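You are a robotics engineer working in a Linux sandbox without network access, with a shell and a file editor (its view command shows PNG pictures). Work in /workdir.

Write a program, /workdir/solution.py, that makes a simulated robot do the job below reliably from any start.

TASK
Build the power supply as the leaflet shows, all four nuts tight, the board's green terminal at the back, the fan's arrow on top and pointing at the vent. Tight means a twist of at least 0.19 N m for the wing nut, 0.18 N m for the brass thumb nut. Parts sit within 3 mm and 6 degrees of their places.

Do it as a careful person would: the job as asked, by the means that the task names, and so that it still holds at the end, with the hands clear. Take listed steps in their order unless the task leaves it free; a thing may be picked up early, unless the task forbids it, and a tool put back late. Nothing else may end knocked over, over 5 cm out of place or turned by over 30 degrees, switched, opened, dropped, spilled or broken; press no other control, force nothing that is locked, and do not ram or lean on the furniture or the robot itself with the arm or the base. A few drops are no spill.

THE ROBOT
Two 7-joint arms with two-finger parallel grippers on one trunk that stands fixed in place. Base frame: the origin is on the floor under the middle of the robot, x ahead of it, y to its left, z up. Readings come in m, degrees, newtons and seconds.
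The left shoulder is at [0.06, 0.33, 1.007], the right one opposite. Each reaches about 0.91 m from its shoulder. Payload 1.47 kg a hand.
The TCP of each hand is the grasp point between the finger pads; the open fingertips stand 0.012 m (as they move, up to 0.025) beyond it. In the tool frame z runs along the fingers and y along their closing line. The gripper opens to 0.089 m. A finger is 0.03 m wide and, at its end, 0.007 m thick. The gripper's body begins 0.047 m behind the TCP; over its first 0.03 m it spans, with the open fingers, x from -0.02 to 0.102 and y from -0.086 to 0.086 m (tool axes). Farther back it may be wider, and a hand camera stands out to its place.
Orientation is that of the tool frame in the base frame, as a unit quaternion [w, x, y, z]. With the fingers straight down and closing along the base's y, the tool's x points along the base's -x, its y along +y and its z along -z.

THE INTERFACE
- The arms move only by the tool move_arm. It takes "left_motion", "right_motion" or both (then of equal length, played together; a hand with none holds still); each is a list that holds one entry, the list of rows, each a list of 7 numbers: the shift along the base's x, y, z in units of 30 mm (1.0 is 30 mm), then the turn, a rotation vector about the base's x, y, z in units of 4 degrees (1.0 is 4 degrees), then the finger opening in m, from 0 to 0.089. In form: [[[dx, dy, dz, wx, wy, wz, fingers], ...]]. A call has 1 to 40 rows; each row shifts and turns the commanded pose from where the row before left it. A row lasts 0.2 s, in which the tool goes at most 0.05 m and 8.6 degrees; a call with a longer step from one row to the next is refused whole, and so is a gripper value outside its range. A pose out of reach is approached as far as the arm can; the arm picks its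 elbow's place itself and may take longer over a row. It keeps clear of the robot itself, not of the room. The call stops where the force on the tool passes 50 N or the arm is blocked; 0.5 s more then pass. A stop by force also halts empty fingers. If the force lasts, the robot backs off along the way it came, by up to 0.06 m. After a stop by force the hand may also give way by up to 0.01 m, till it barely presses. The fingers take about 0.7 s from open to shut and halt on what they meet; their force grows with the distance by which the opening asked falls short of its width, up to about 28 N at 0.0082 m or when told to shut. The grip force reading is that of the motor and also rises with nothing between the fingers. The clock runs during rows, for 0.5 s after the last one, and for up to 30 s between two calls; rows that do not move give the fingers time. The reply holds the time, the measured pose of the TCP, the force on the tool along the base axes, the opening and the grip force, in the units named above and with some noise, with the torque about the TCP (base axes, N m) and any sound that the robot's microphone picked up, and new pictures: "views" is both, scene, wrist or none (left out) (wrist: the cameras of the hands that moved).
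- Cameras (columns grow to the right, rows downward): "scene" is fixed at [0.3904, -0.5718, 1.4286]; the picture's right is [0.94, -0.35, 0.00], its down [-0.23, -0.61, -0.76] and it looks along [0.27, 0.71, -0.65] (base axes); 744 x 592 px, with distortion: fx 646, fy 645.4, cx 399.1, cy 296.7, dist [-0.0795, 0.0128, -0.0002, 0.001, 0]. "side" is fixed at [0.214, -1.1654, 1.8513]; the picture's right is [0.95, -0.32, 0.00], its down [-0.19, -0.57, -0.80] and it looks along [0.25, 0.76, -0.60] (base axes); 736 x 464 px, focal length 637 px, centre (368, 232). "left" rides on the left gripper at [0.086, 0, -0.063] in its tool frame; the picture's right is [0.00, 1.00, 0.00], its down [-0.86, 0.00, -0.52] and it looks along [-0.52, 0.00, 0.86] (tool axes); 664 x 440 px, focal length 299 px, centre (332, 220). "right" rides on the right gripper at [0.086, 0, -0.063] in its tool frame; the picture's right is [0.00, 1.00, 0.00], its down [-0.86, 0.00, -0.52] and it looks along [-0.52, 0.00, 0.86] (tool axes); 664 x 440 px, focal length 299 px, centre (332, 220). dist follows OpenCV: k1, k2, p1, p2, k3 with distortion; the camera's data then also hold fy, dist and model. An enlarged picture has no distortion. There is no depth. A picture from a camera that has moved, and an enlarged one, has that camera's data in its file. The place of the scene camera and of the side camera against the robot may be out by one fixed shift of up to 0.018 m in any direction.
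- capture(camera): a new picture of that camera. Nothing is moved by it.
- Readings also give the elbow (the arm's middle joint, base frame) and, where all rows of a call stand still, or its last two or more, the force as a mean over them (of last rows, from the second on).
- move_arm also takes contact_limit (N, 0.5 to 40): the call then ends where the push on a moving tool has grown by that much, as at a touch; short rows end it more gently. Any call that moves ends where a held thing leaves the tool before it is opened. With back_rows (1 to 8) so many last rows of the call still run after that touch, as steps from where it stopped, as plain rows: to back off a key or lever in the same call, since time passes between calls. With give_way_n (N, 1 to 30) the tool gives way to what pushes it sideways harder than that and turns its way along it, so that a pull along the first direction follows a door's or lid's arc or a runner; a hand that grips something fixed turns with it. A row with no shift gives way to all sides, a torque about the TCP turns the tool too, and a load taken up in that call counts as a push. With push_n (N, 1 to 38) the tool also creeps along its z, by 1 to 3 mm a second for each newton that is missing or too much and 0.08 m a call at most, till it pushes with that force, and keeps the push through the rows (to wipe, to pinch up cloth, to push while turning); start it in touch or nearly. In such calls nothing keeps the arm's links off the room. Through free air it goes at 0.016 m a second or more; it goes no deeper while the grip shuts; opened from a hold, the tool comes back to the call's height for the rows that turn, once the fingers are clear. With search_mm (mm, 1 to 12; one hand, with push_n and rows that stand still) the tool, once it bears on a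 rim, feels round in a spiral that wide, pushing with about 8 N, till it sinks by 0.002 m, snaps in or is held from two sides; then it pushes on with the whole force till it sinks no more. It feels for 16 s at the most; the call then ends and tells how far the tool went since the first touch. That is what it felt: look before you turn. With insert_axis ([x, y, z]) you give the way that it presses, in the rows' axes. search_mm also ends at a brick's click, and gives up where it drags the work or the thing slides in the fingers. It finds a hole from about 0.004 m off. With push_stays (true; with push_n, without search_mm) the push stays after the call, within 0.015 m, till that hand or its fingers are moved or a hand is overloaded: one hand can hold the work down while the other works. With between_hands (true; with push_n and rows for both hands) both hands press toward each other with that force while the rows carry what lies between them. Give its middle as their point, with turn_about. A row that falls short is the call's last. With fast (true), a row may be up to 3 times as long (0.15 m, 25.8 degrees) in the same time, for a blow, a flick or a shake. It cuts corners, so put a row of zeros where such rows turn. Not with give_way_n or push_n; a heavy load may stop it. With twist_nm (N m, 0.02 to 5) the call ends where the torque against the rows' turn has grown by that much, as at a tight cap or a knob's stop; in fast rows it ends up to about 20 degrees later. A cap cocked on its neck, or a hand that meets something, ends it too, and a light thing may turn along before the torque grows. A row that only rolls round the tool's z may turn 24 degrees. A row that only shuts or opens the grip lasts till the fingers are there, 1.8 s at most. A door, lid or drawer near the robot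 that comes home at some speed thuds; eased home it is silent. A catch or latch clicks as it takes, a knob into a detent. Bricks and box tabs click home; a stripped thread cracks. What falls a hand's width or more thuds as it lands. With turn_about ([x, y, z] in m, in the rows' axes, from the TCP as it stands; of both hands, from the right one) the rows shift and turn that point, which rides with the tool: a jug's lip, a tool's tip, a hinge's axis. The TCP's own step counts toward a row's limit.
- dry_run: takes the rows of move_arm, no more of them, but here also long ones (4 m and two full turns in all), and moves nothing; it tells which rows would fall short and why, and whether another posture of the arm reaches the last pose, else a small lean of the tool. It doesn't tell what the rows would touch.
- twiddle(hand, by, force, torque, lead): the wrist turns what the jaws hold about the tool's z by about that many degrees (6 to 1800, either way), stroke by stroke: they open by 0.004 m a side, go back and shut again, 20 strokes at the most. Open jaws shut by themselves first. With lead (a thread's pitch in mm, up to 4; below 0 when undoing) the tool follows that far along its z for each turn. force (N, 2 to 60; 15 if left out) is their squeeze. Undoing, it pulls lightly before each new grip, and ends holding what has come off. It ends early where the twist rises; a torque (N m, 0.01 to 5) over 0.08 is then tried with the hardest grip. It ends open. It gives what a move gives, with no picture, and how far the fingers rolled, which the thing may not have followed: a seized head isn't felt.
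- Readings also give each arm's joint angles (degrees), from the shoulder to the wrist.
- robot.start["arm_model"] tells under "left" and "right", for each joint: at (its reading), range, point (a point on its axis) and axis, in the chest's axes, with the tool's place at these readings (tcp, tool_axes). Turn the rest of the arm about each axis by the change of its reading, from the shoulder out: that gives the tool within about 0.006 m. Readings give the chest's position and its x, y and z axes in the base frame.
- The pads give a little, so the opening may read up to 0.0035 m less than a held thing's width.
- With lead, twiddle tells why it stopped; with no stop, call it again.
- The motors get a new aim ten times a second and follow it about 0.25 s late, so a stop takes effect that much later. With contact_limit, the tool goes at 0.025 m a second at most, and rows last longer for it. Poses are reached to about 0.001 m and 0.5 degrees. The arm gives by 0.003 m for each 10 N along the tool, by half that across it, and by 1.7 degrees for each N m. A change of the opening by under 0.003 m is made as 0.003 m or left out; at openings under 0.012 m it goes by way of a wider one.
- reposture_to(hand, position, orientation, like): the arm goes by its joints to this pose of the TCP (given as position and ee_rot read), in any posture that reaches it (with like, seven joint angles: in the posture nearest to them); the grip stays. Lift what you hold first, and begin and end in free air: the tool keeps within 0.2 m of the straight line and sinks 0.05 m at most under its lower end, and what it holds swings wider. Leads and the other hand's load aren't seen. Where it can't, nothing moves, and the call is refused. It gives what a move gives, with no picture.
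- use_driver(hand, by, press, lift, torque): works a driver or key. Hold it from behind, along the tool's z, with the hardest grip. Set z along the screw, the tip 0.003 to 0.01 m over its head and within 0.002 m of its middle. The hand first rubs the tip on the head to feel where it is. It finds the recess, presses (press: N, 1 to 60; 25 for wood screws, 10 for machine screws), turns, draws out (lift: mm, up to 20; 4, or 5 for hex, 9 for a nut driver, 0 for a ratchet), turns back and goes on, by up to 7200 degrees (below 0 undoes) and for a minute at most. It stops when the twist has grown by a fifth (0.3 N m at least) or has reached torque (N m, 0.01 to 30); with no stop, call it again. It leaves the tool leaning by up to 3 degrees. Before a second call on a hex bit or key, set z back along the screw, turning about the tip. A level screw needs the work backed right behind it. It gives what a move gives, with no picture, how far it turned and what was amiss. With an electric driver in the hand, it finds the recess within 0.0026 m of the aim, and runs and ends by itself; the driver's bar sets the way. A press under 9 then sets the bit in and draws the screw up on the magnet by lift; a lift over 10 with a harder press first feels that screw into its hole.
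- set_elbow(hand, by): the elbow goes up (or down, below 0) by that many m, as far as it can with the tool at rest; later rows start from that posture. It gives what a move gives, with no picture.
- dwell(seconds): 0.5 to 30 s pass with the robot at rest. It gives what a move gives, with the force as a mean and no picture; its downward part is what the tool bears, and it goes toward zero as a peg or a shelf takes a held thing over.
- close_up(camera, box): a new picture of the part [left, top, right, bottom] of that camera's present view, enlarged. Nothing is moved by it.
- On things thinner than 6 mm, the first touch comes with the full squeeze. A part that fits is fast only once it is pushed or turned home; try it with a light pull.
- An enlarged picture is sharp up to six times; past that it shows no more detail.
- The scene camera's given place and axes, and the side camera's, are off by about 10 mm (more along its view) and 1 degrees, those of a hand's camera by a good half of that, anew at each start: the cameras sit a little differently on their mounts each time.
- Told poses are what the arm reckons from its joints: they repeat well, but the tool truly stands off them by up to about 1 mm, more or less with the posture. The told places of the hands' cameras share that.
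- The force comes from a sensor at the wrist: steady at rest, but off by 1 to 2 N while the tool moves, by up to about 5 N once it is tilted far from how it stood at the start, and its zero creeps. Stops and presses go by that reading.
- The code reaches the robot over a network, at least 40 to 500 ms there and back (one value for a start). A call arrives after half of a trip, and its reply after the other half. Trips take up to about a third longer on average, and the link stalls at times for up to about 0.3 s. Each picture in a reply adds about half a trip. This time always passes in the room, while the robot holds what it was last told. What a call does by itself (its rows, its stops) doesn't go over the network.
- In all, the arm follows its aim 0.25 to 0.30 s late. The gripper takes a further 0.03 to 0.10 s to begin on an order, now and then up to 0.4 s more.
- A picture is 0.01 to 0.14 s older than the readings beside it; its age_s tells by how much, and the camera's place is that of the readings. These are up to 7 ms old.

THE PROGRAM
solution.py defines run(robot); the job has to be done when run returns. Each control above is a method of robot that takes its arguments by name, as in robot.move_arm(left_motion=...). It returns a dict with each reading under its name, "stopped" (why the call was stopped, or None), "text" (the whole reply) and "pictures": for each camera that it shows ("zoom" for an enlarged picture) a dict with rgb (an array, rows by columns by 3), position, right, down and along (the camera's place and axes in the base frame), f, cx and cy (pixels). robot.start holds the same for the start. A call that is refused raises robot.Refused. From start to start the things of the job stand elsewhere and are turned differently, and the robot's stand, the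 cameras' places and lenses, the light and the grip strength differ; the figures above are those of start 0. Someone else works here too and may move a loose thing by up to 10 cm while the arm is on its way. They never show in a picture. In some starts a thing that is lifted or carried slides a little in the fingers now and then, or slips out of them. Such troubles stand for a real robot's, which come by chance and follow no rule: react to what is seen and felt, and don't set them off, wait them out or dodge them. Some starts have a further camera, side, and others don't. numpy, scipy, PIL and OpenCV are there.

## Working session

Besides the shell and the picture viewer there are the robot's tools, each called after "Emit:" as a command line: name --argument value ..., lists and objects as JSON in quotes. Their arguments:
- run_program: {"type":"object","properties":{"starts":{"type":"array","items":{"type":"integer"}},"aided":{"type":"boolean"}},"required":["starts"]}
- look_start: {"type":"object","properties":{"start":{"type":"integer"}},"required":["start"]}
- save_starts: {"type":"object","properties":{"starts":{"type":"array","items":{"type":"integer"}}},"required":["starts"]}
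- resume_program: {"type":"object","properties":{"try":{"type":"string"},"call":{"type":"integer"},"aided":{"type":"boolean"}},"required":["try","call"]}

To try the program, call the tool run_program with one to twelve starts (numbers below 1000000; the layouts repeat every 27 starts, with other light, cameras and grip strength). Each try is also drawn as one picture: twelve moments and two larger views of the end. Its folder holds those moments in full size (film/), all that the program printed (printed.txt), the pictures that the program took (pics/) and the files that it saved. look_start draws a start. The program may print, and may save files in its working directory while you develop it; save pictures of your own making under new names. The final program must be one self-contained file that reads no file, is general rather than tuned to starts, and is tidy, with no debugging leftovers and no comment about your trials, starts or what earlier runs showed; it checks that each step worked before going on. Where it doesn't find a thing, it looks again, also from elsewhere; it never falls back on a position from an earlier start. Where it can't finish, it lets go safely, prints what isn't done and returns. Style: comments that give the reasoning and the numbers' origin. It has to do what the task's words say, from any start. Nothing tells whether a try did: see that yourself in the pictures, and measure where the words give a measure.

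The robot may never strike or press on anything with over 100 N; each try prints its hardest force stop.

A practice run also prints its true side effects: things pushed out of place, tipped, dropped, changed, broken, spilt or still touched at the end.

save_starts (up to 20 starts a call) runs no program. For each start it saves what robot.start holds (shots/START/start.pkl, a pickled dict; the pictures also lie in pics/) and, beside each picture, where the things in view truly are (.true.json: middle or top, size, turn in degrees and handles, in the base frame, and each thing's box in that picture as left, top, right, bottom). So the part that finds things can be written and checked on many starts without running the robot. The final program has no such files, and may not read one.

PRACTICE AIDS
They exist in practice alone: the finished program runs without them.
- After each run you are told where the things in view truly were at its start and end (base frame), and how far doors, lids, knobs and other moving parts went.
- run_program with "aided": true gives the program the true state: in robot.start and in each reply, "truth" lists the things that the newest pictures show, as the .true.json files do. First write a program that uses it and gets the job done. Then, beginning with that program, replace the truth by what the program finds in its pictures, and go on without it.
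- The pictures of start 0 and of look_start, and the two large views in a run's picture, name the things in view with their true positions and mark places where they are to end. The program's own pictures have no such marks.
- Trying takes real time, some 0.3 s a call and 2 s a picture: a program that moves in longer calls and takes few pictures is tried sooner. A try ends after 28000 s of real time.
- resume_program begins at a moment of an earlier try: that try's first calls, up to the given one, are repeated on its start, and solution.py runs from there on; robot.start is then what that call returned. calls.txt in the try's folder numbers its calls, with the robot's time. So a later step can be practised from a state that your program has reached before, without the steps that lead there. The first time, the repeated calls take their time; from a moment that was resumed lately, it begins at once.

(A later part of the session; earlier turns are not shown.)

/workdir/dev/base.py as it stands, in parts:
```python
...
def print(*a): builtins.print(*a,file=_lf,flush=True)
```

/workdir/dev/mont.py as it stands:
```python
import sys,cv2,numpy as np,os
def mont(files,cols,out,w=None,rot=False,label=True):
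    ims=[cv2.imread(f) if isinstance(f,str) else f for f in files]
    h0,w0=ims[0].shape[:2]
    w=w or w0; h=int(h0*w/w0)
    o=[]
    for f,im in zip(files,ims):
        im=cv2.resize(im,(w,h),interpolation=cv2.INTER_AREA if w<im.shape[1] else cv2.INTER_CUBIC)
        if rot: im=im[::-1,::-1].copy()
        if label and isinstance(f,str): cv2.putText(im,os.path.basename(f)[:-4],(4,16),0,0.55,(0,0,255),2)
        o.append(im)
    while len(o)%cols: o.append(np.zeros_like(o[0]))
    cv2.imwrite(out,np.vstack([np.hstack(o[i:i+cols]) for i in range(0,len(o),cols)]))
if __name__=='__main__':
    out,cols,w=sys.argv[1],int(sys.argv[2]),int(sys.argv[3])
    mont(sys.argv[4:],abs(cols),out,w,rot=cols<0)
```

View /tmp/a.png

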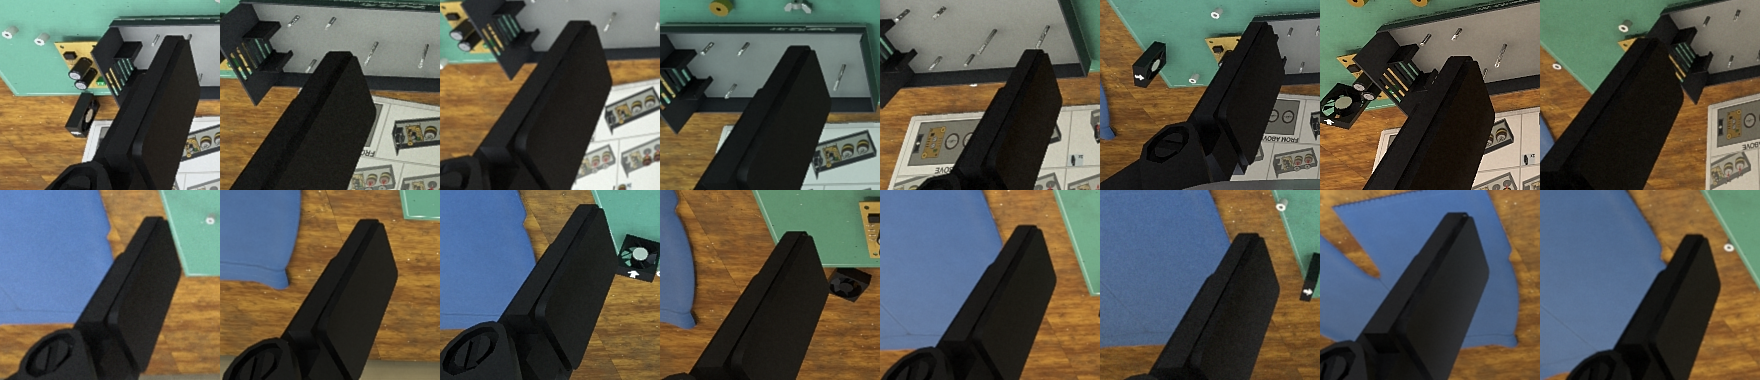

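```bash
cd /workdir; cut -c1-220 runs/006_start0/log.txt; cat > dev/show.py <<'EOF'
import sys,pickle,cv2,numpy as np
sys.path.insert(0,'/workdir/dev')
from mont import mont
run,tag,cols,w=sys.argv[1],sys.argv[2],int(sys.argv[3]),int(sys.argv[4])
L=pickle.load(open(f'/workdir/runs/{run}/log.pkl','rb'))
ims=[]
for i,e in enumerate(L):
    if e['tag'] in tag.split(',') or str(i) in tag.split(','):
        im=e['pic']['rgb'][...,::-1].copy(); cv2.putText(im,f"{i} {e['tag']}",(4,24),0,0.8,(0,0,255),2); ims.append(im)
mont(ims,cols,'/tmp/a.png',w)
EOF
python3 dev/show.py 006_start0 full 4 450
```

```text
left go [0.35 0.45 1.05] err mm [ 10.3 -38.6  -0.8] deg [-0.18  0.15 12.33] F [-0.5, 0.6, 0.0] None ["left hand out of reach, approached as far as the arm can: row 10 (row 10: the arm would meet the robot's body; short b
right go [ 0.45 -0.15  1.05] err mm [-0.2 -0.4  0.9] deg [0. 0. 0.] F [-0.3, 0.0, 0.2] None []
right go [ 0.6493 -0.0513  0.9658] err mm [-0.6  0.3 -0.5] deg [-0.07  0.14  0.07] F [-0.7, 0.2, 0.1] None []
right go [ 0.6517 -0.0225  0.9384] err mm [ 0.1 -0.6  0.3] deg [-0.1  -0.19  0.02] F [-0.8, 0.2, 0.6] None []
right go [ 0.6117 -0.1     0.9459] err mm [0.3 0.8 0.3] deg [ 0.11 -0.13  0.04] F [-0.8, 0.6, 0.8] None []
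right go [ 0.5634 -0.1288  0.921 ] err mm [-0.3 -0.3 -0.4] deg [ 0.05 -0.13 -0.03] F [-1.7, 0.4, 1.2] None []
right go [ 0.6346 -0.2443  0.9044] err mm [ 0.2  0.  -0.2] deg [-0.1  -0.02  0.08] F [-2.0, 0.0, 0.9] None []
right go [ 0.595  -0.0982  0.9461] err mm [  4.1 -14.9  -4.4] deg [ 2.35 -4.11  8.75] F [-0.6, 0.2, 0.6] None ['right hand out of reach, approached as far as the arm can: row 13 (row 13: joint 7 at its end (1 is at the s
right go [ 0.5681 -0.0941  0.9162] err mm [ 29.9 -17.2  25.7] deg [ -4.93 -13.04  47.9 ] F [-0.4, 0.1, 0.5] None ['right hand out of reach, approached as far as the arm can: row 1 (row 1: joint 7 at its end (1 is at the 
right go [ 0.5851 -0.0909  0.8663] err mm [ 3.5 -8.  23.4] deg [  1.55  -8.99 -10.19] F [-0.2, 0.1, 0.0] None ['right hand out of reach, approached as far as the arm can: row 5 (row 5: joint 6, 7 at its end (1 is at the 
right go [ 0.5238 -0.1475  0.8911] err mm [-0.2  0.1  0.4] deg [0.03 0.29 0.13] F [-1.3, 0.6, 1.4] None []
right go [ 0.45 -0.3   1.  ] err mm [-1.1 -0.3  1. ] deg [-0.11 -0.46 -0.34] F [-0.1, 0.1, 0.0] None []
left go [0.5959 0.2766 0.9461] err mm [-234.9  134.7  103.6] deg [-20.54   5.38  71.2 ] F [-0.1, -0.3, 0.4] None ["left hand out of reach, approached as far as the arm can: row 1 (row 1: the arm would meet the robot's bo
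left go [0.6267 0.2    0.9384] err mm [-265.7  211.4  111.2] deg [-33.77  23.12 108.01] F [-0.1, -0.4, 0.2] None ["left hand out of reach, approached as far as the arm can: row 1 (row 1: the arm would meet the robot's bo
left go [0.6378 0.109  0.9331] err mm [-276.8  302.3  116.5] deg [-34.7   37.02 130.15] F [-0.1, -0.3, 0.4] None ["left hand out of reach, approached as far as the arm can: row 1 (row 1: the arm would meet the robot's bo
left go [0.5885 0.1615 0.921 ] err mm [-227.5  249.8  128.6] deg [-47.98  73.08 134.81] F [-0.2, -0.2, 0.3] None ["left hand out of reach, approached as far as the arm can: row 1 (row 1: the arm would meet the robot's bo
left go [0.6146 0.3438 0.8756] err mm [-0.8 -0.5  0.3] deg [-0.01  0.13 -0.19] F [-4.0, -3.9, -0.8] None []
left go [0.5656 0.1847 0.9162] err mm [ 0.4  0.8 -1.1] deg [0.19 0.08 0.1 ] F [-0.9, -0.7, 0.4] None []
left go [0.5953 0.2438 0.8636] err mm [-0.1 -0.3  0.9] deg [-0.31 -0.06 -0.11] F [-0.3, -0.1, 0.6] None []
left go [0.4729 0.25   0.8456] err mm [ 0.  -0.8 -0.1] deg [-0.32  0.11  0.01] F [-1.6, -0.8, -0.8] None []
```

View /tmp/a.png

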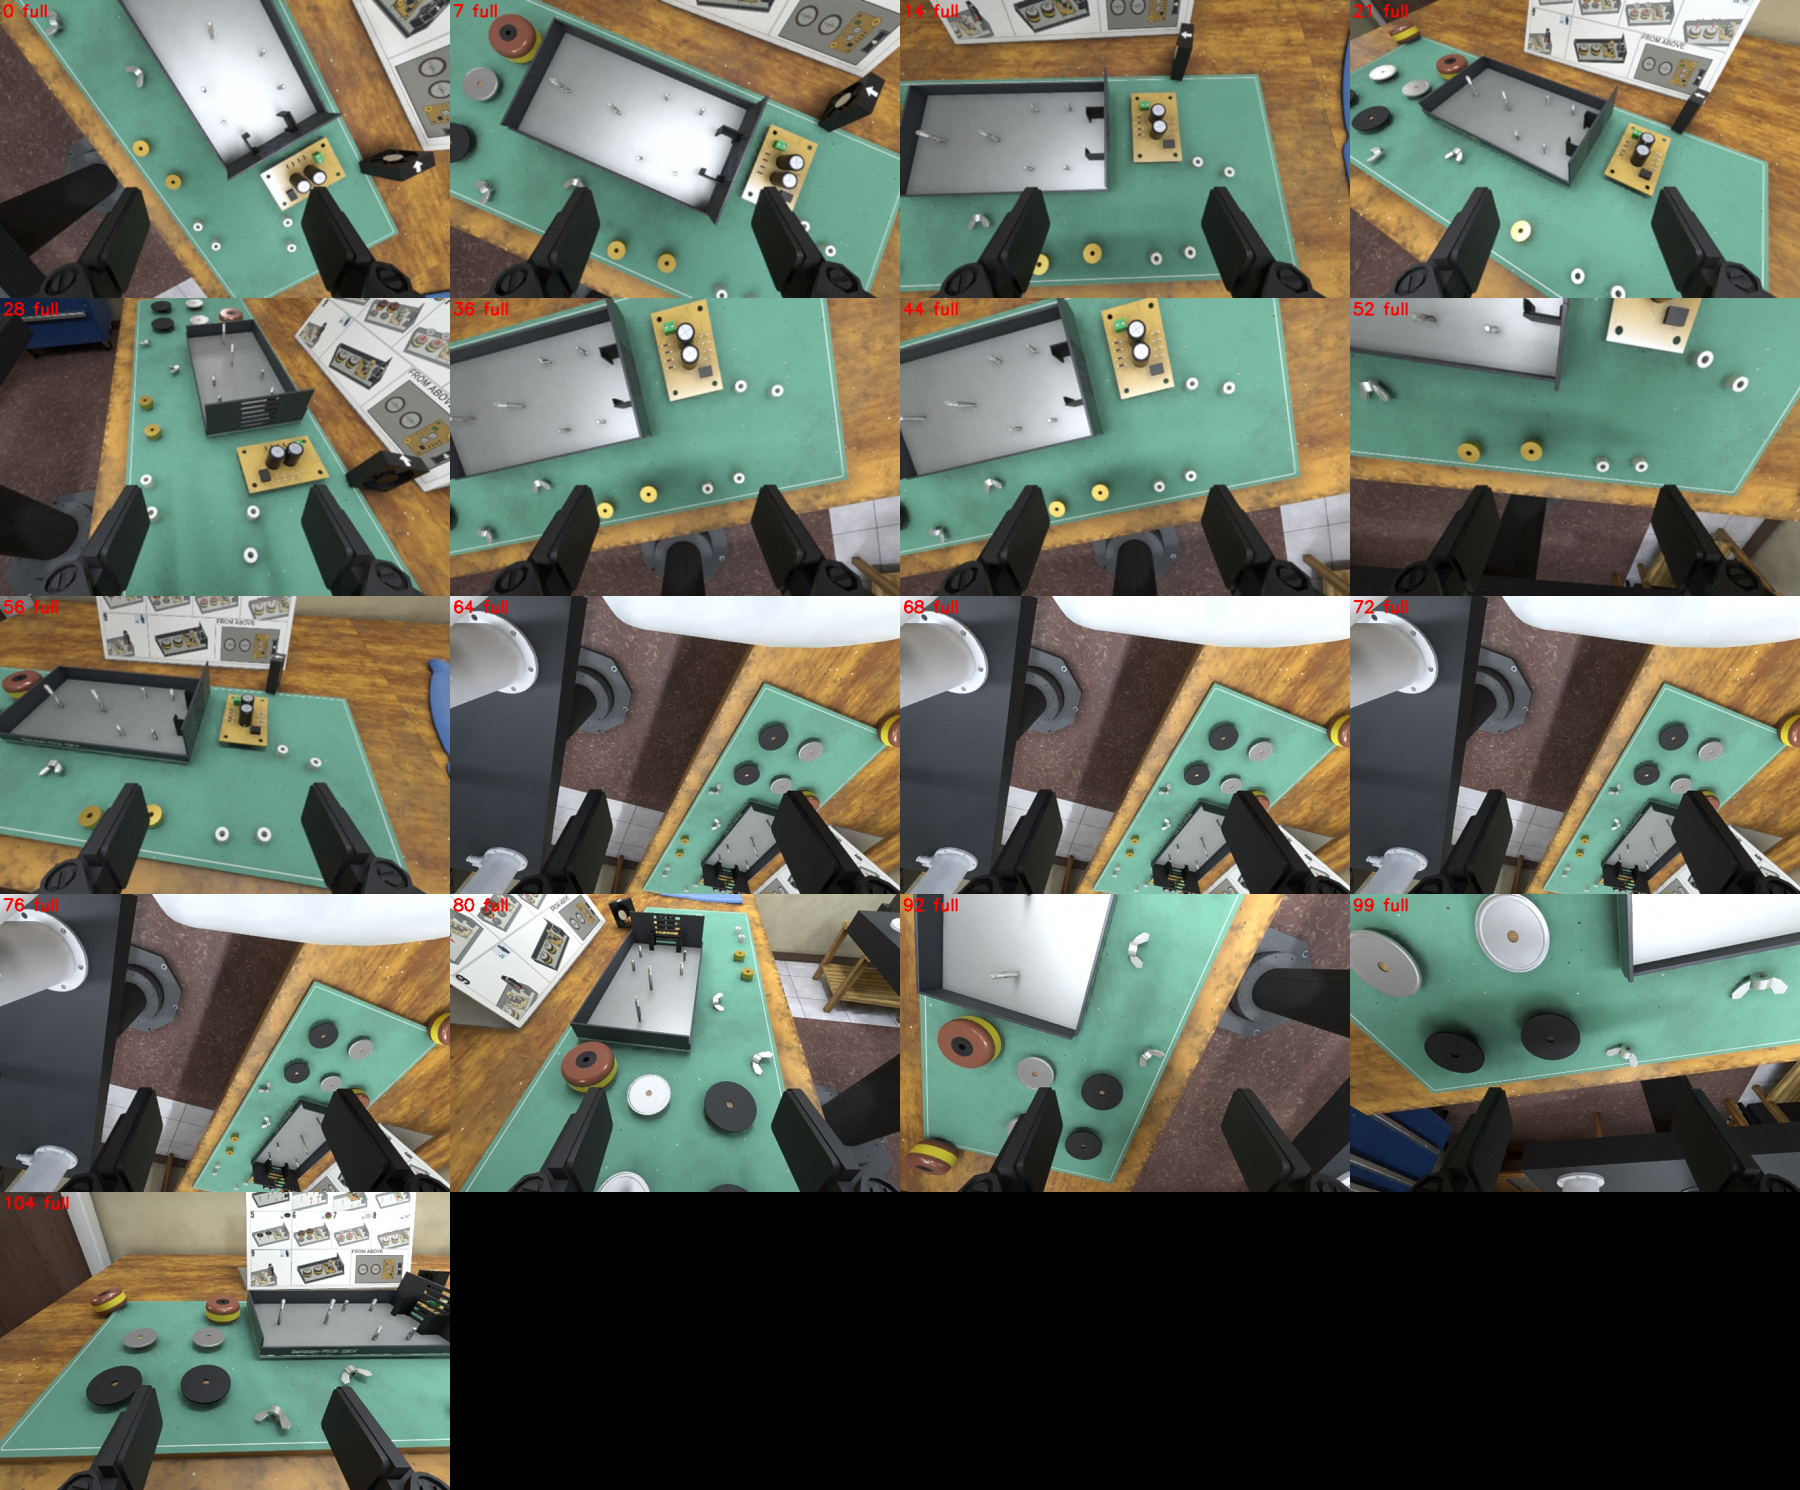

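```bash
cd /workdir; sed -n '1p;8p' runs/006_start0/log.txt; cat > dev/ba.py <<'EOF'
import pickle,cv2,numpy as np,sys
from scipy.optimize import least_squares
from scipy.spatial.transform import Rotation as Ro
def rotv(v): return Ro.from_rotvec(v).as_matrix()
def camR(p):
    M=np.stack([p['right'],p['down'],p['along']],1); U,_,V=np.linalg.svd(M); return U@V
def matches(pics,pairs=None):
    sift=cv2.SIFT_create(3000,contrastThreshold=0.015)
    F=[]
    for p in pics:
        g=cv2.cvtColor(p['rgb'],cv2.COLOR_RGB2GRAY)
        m=(cv2.erode(cv2.blur(g,(5,5)),np.ones((7,7)))>35).astype(np.uint8)
        k,d=sift.detectAndCompute(g,m)
        F.append((np.array([a.pt for a in k])+0.25,d))
    out=[]
    bf=cv2.BFMatcher()
    for i in range(len(pics)):
        for j in range(i+1,len(pics)):
            m=[a for a,b in bf.knnMatch(F[i][1],F[j][1],k=2) if a.distance<0.75*b.distance]
            if len(m)<8: continue
            out.append((i,j,F[i][0][[a.queryIdx for a in m]],F[j][0][[a.trainIdx for a in m]]))
    return out
def rays(p,R,uv):
    d=np.c_[(uv[:,0]-p['cx'])/p['f'],(uv[:,1]-p['cy'])/p['f'],np.ones(len(uv))]@R.T
    return d/np.linalg.norm(d,axis=1)[:,None]
def tri(c1,d1,c2,d2):
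    n=np.cross(d1,d2); s=np.linalg.norm(n,axis=1); n=n/s[:,None]; b=c2-c1
    t1=np.einsum('ij,ij->i',np.cross(b,d2),n)/s; t2=np.einsum('ij,ij->i',np.cross(b,d1),n)/s
    return n@b,t1,t2
if __name__=='__main__':
    L=pickle.load(open(sys.argv[1],'rb'))
    E=[(i,e) for i,e in enumerate(L) if e['tag']=='full' and i not in (68,72)]
    pics=[e['pic'] for i,e in E]; hand=[e['cam']=='right' for i,e in E]
    R0=[camR(p) for p in pics]; c0=[p['position'] for p in pics]
    M=matches(pics)
    N=len(pics)
    def cams(x):
        out=[]
        for k in range(N):
            h=x[6*hand[k]:6*hand[k]+6]; e=x[12+6*k:18+6*k]
            out.append((c0[k]+R0[k]@h[:3]+e[:3],rotv(e[3:])@R0[k]@rotv(h[3:])))
        return out
    def res(x,M,sp,sr,full=False):
        C=cams(x); r=[]
        for i,j,a,b in M:
            g,t1,t2=tri(C[i][0],rays(pics[i],C[i][1],a),C[j][0],rays(pics[j],C[j][1],b))
            r.append((g/np.hypot(t1,t2)*299,t1,t2))
        if full: return r
        e=x[12:].reshape(-1,6)
        return np.concatenate([q[0] for q in r]+[(e[:,:3]/sp).ravel()*0.3,(e[:,3:]/sr).ravel()*0.3])
    x=np.zeros(12+6*N)
    for thr,sp,sr in((12,1e-5,1e-5),(3,1e-5,1e-5),(1.5,1e-5,1e-5),(1.5,7e-4,1e-5),(0.8,7e-4,1e-3),(0.8,7e-4,1e-3)):
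        r=res(x,M,1,1,True)
        M2=[]
        for (i,j,a,b),(g,t1,t2) in zip(M,r):
            k=(abs(g)<thr)&(t1>0.12)&(t2>0.12)&(t1<0.7)&(t2<0.7)
            if k.sum()>=6: M2.append((i,j,a[k][:150],b[k][:150]))
        x=least_squares(res,x,args=(M2,sp,sr),loss='soft_l1',f_scale=0.3,x_scale=1e-3,max_nfev=15).x
        rr=np.concatenate([q[0] for q in res(x,M2,1,1,True)])
        print(thr,len(M2),len(rr),np.median(abs(rr)).round(3),np.round(x[:12]*1000,2))
    print(np.round(x[12:].reshape(-1,6)*1000,2))
    C=cams(x)
    cur={}
    for i,e in enumerate(L):
        for k,(ii,_) in enumerate(E):
            if ii==i: cur=C[k]
        e['c'],e['R']=cur
    pickle.dump(L,open('/tmp/cal.pkl','wb'))
EOF
time python3 dev/ba.py runs/006_start0/log.pkl; python3 dev/show.py 006_start0 slot 3 600
```

```text
left go [0.35 0.45 1.05] err mm [ 10.3 -38.6  -0.8] deg [-0.18  0.15 12.33] F [-0.5, 0.6, 0.0] None ["left hand out of reach, approached as far as the arm can: row 10 (row 10: the arm would meet the robot's body; short by 0.016 m and 5.0 degrees)"]
right go [ 0.595  -0.0982  0.9461] err mm [  4.1 -14.9  -4.4] deg [ 2.35 -4.11  8.75] F [-0.6, 0.2, 0.6] None ['right hand out of reach, approached as far as the arm can: row 13 (row 13: joint 7 at its end (1 is at the shoulder); short by 0.003 m and 2.0 degrees)']
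12 69 2759 0.353 [-7.22 -0.05  1.7  -0.03 -2.62 -0.87 -0.89  2.69 -4.11 -1.4   2.34 -1.13]
3 53 2340 0.277 [-7.63 -0.34  1.71  0.34 -2.45 -1.55 -1.17  2.67 -4.84 -1.3   3.46 -0.96]
1.5 48 2227 0.246 [-7.83 -0.83  1.64  0.72 -2.3  -2.02 -1.47  2.53 -5.41 -1.12  4.45 -0.7 ]
1.5 47 2220 0.159 [-8.89  0.14 -0.62  4.17 -0.91 -4.3  -3.49  3.06 -7.45  2.11 10.22 -1.81]
0.8 47 2263 0.125 [-8.78 -0.44 -0.41  3.49 -0.73 -3.59 -3.26  3.06 -7.37  1.78 10.08 -1.54]
0.8 47 2202 0.133 [-8.85 -0.92 -0.29  2.89 -0.78 -3.15 -3.18  2.9  -7.29  1.48 10.08 -1.24]
[[-0.23  0.17  0.13 -0.37 -0.33  0.6 ]
 [-0.09  0.8   0.05 -0.44  0.77  0.73]
 [-0.12  0.51  0.01 -0.69 -0.72  0.53]
 [-0.33  0.47 -0.23  0.91  0.35  1.22]
 [ 0.24  0.14 -0.11  1.08 -0.42  1.11]
 [-0.03 -0.49  0.04  0.42  0.35 -1.29]
 [-0.27 -0.36  0.28 -0.64  0.16 -1.15]
 [-0.02 -0.25 -0.12 -0.24  0.06 -0.41]
 [ 0.39 -0.76  0.08  0.13  0.51 -0.96]
 [ 0.03  0.    0.    0.14  0.66  0.13]
 [-0.03 -0.01 -0.03 -0.13 -0.66 -0.07]
 [ 0.51  0.36 -0.15  0.75 -0.42 -0.11]
 [ 0.02 -0.05 -0.32 -0.07 -0.16 -0.15]
 [-0.   -0.    0.   -0.    0.    0.  ]
 [ 0.01 -0.59  0.34 -0.43 -0.09 -0.28]]/workdir/dev/ba.py:47: RuntimeWarning: invalid value encountered in divide
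  r.append((g/np.hypot(t1,t2)*299,t1,t2))

real	1m13.327s
user	1m26.052s
sys	0m0.584s
```

View /tmp/a.png

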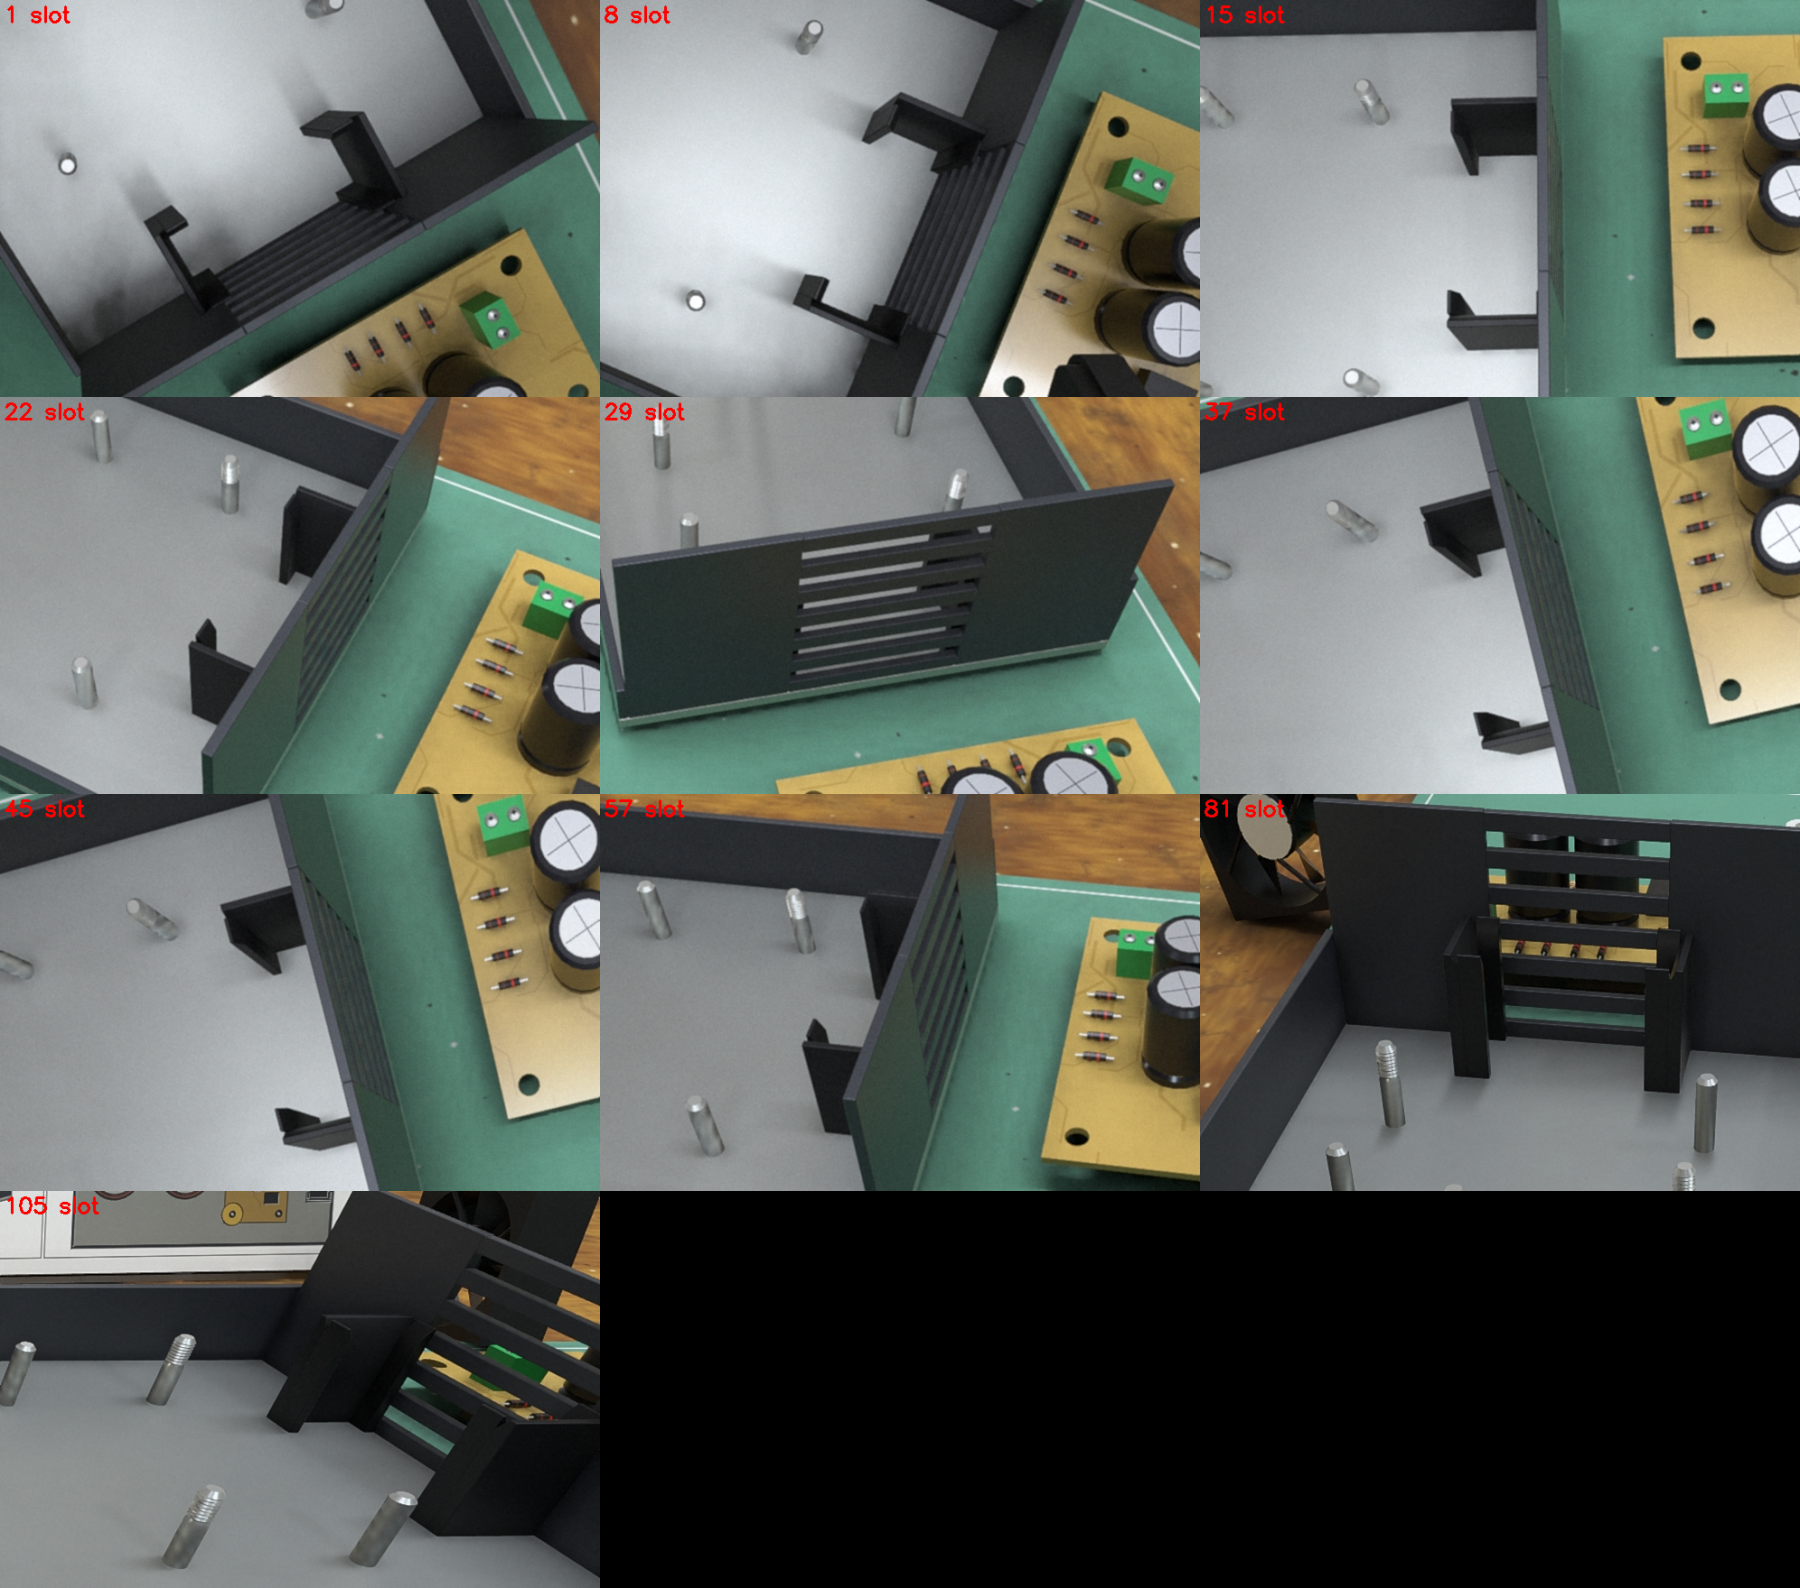

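```bash
cd /workdir; cat > dev/tri.py <<'EOF'
import pickle,numpy as np
L=pickle.load(open('/tmp/cal.pkl','rb'))
def T(obs,order,cols,w):
    h=int(440*w/664); A=np.zeros((3,3)); b=np.zeros(3); rs=[]
    for u,v in obs:
        k=int(v//h)*cols+int(u//w); e=L[order[k]]; p=e['pic']
        uu=(u%w+.5)*664/w; vv=(v%h+.5)*440/h
        d=e['R']@np.array([(uu-p['cx'])/p['f'],(vv-p['cy'])/p['f'],1]); d/=np.linalg.norm(d)
        P=np.eye(3)-np.outer(d,d); A+=P; b+=P@e['c']; rs.append((P,e['c']))
    X=np.linalg.solve(A,b)
    return X*1000,np.round([np.linalg.norm(P@(X-c))*1000 for P,c in rs],1)
EOF
python3 - <<'EOF'
import sys; sys.path.insert(0,'/workdir/dev')
from tri import *
o=[1,8,15,22,29,37,45,57,81,105]
P=dict(
FR=[(68,165),(697,301),(1354,378),(81,662),(696,1101),(1707,1077),(404,1497)],
BR=[(814,29),(1363,87),(230,460),(794,893),(1386,1043),(185,1337),(1334,508)],
BL=[(99,413),(645,885),(1337,1147),(26,1344)],
FL=[(1684,1166),(212,1488)],
BRbase=[(230,508),(806,948),(1394,1123),(157,1400)],
FRbase=[(87,703),(712,1149),(1704,1147),(364,1559)],
wall_top_front_outer=[(209,750),(614,560),(855,1100)],
wall_top_back_outer=[(1174,484),(594,121)],
wall_top_back_inner=[(1317,800),(353,1191),(590,117)],
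guide_back_top_outer=[(901,93),(1451,99),(299,486),(1421,508),(221,903),(868,896),(1445,955),(325,1316),(363,111)],
guide_front_top_outer=[(794,300),(1447,320),(189,642),(1480,743),(802,1042),(145,221)],
lip_back_bot=[(1479,174),(287,584),(1480,576),(1490,1078),(299,1432)],
floor_back_corner=[(482,106),(1345,1024),(262,1361)],
)
yaw=np.radians(-88); Rz=np.array([[np.cos(yaw),-np.sin(yaw),0],[np.sin(yaw),np.cos(yaw),0],[0,0,1]])
for k,v in P.items():
    X,r=T(v,o,3,600); print(k,X.round(1),((X-[732,-146,752])@Rz).round(1),r)
EOF
python3 dev/show.py 006_start0 bolts,104,80,7,56 3 600
```

```text
FR [667.1 -17.4 782.6] [-130.8  -60.4   30.6] [0.6 0.4 0.4 0.4 0.3 0.4 0.5]
BR [758.8 -14.6 785.4] [-130.4   31.4   33.4] [0.2 0.3 0.2 0.2 0.4 0.4 0.5]
BL [757.4  37.5 783.1] [-182.5   31.7   31.1] [0.3 0.2 0.3 0.1]
FL [665.3  34.9 785.5] [-183.1  -60.3   33.5] [0. 0.]
BRbase [758.9 -14.4 762.4] [-130.6   31.5   10.4] [0.1 0.2 0.4 0.5]
FRbase [666.4 -17.2 762.5] [-131.   -61.1   10.5] [0.5 0.2 0.4 0.3]
wall_top_front_outer [638.2 -78.5 826.5] [-70.7 -91.4  74.5] [0.6 0.5 1.1]
wall_top_back_outer [792.9 -72.1 824.1] [-71.7  63.4  72.1] [0.1 0.1]
wall_top_back_inner [790.7 -71.  825. ] [-72.9  61.3  73. ] [1.7 1.9 1.3]
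guide_back_top_outer [748.6 -45.2 797.5] [-100.2   20.1   45.5] [0.2 0.4 0.3 0.1 0.9 1.4 0.5 0.9 0.8]
guide_front_top_outer [681.3 -44.5 794. ] [-103.2  -47.1   42. ] [2.2 1.8 1.  1.  2.1 3.1]
lip_back_bot [738.3 -48.1 762. ] [-97.7   9.7  10. ] [0.4 0.3 0.5 0.8 0.9]
floor_back_corner [791.5 -69.6 762.9] [-74.3  62.1  10.9] [2.1 0.4 2. ]
```

View /tmp/a.png

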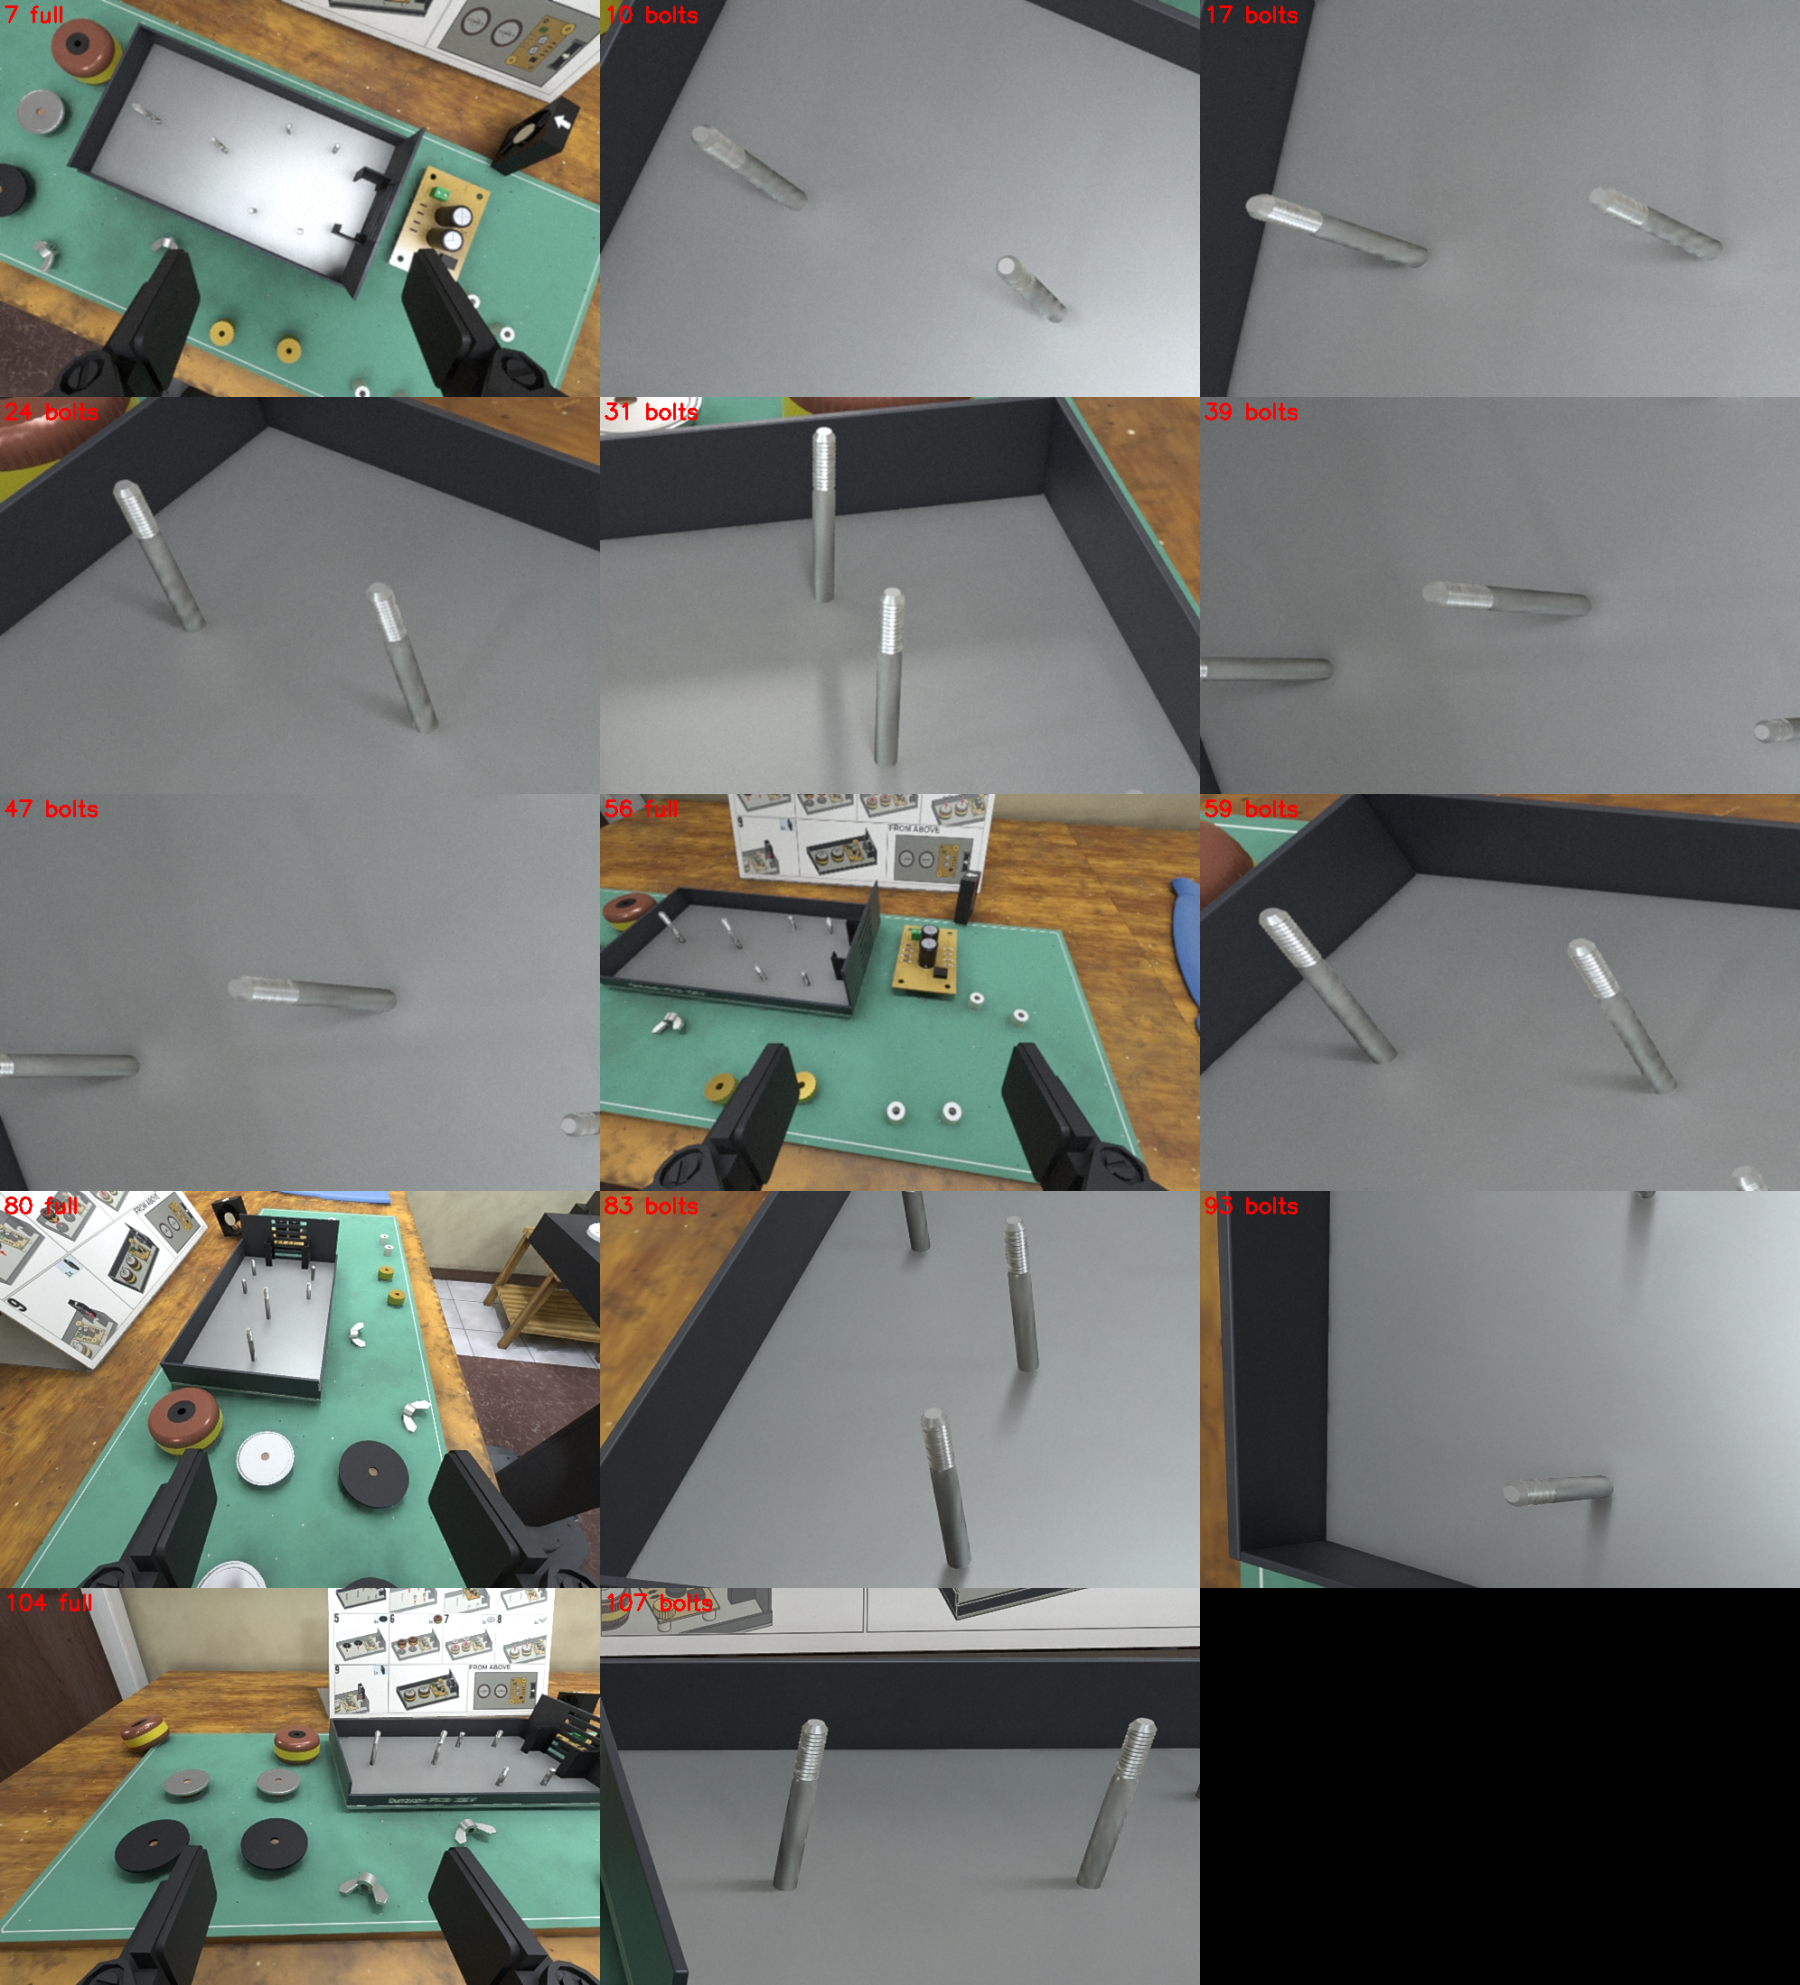

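```bash
cd /workdir; python3 - <<'EOF'
import sys; sys.path.insert(0,'/workdir/dev')
from tri import *
o=[7,10,17,24,31,39,47,56,59,80,83,93,104,107]
P=dict(
B1=[(700,134),(1255,206),(124,486),(824,431),(1272,914),(932,1413),(1511,1493),(815,1722)],
B2=[(1006,266),(1597,195),(379,591),(893,592),(1431,594),(237,989),(1579,945),(1014,1220),(1143,1721)],
B1base=[(797,201),(195,623),(823,596),(1386,1054),(958,1559),(785,1884)],
B2base=[(1056,313),(426,724),(886,758),(1665,1085),(1028,1365),(1089,1882)],
floor_back_left=[(268,426),(1044,494),(1417,874),(1327,1540)],
top_back_left_out=[(141,25),(680,889),(161,1363),(330,1718),(1236,1557)],
top_front_left_out=[(68,165),(320,1380),(349,1781)],
leaf_bl=[(738,878),(94,1371)],
leaf_br=[(573,99),(980,891)],
)
yaw=np.radians(-88); Rz=np.array([[np.cos(yaw),-np.sin(yaw),0],[np.sin(yaw),np.cos(yaw),0],[0,0,1]])
for k,v in P.items():
    X,r=T(v,o,3,600); print(k,X.round(1),((X-[732,-146,752])@Rz).round(1),r)
EOF
python3 dev/show.py 006_start0 wing,wing2,thumb 5 400
```

```text
B1 [707.1 167.7 806.6] [-314.3  -14.    54.6] [0.7 0.7 0.3 0.5 0.5 0.6 2.  0.6]
B2 [709.7  90.1 806.4] [-236.8  -14.1   54.4] [0.3 0.6 0.6 0.3 0.  0.2 0.4 0.2 0.2]
B1base [707.4 168.1 762.6] [-314.7  -13.7   10.6] [0.  0.4 0.7 0.7 0.4 0.3]
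B2base [709.6  90.1 762.6] [-236.7  -14.1   10.6] [0.1 0.3 0.4 0.6 0.3 0.3]
floor_back_left [780.9 209.5 764.5] [-353.6   61.3   12.5] [0.8 0.7 0.2 0.8]
top_back_left_out [785.2 213.8 788.1] [-357.8   65.7   36.1] [0.3 1.5 0.1 2.9 1.2]
top_front_left_out [629.2 210.1 789.9] [-359.5  -90.3   37.9] [1.5 1.7 0.8]
leaf_bl [890.3 205.6 747.5] [-345.9  170.5   -4.5] [0. 0.]
leaf_br [ 919.8 -220.9  758.6] [ 81.4 185.1   6.6] [8. 8.]
```

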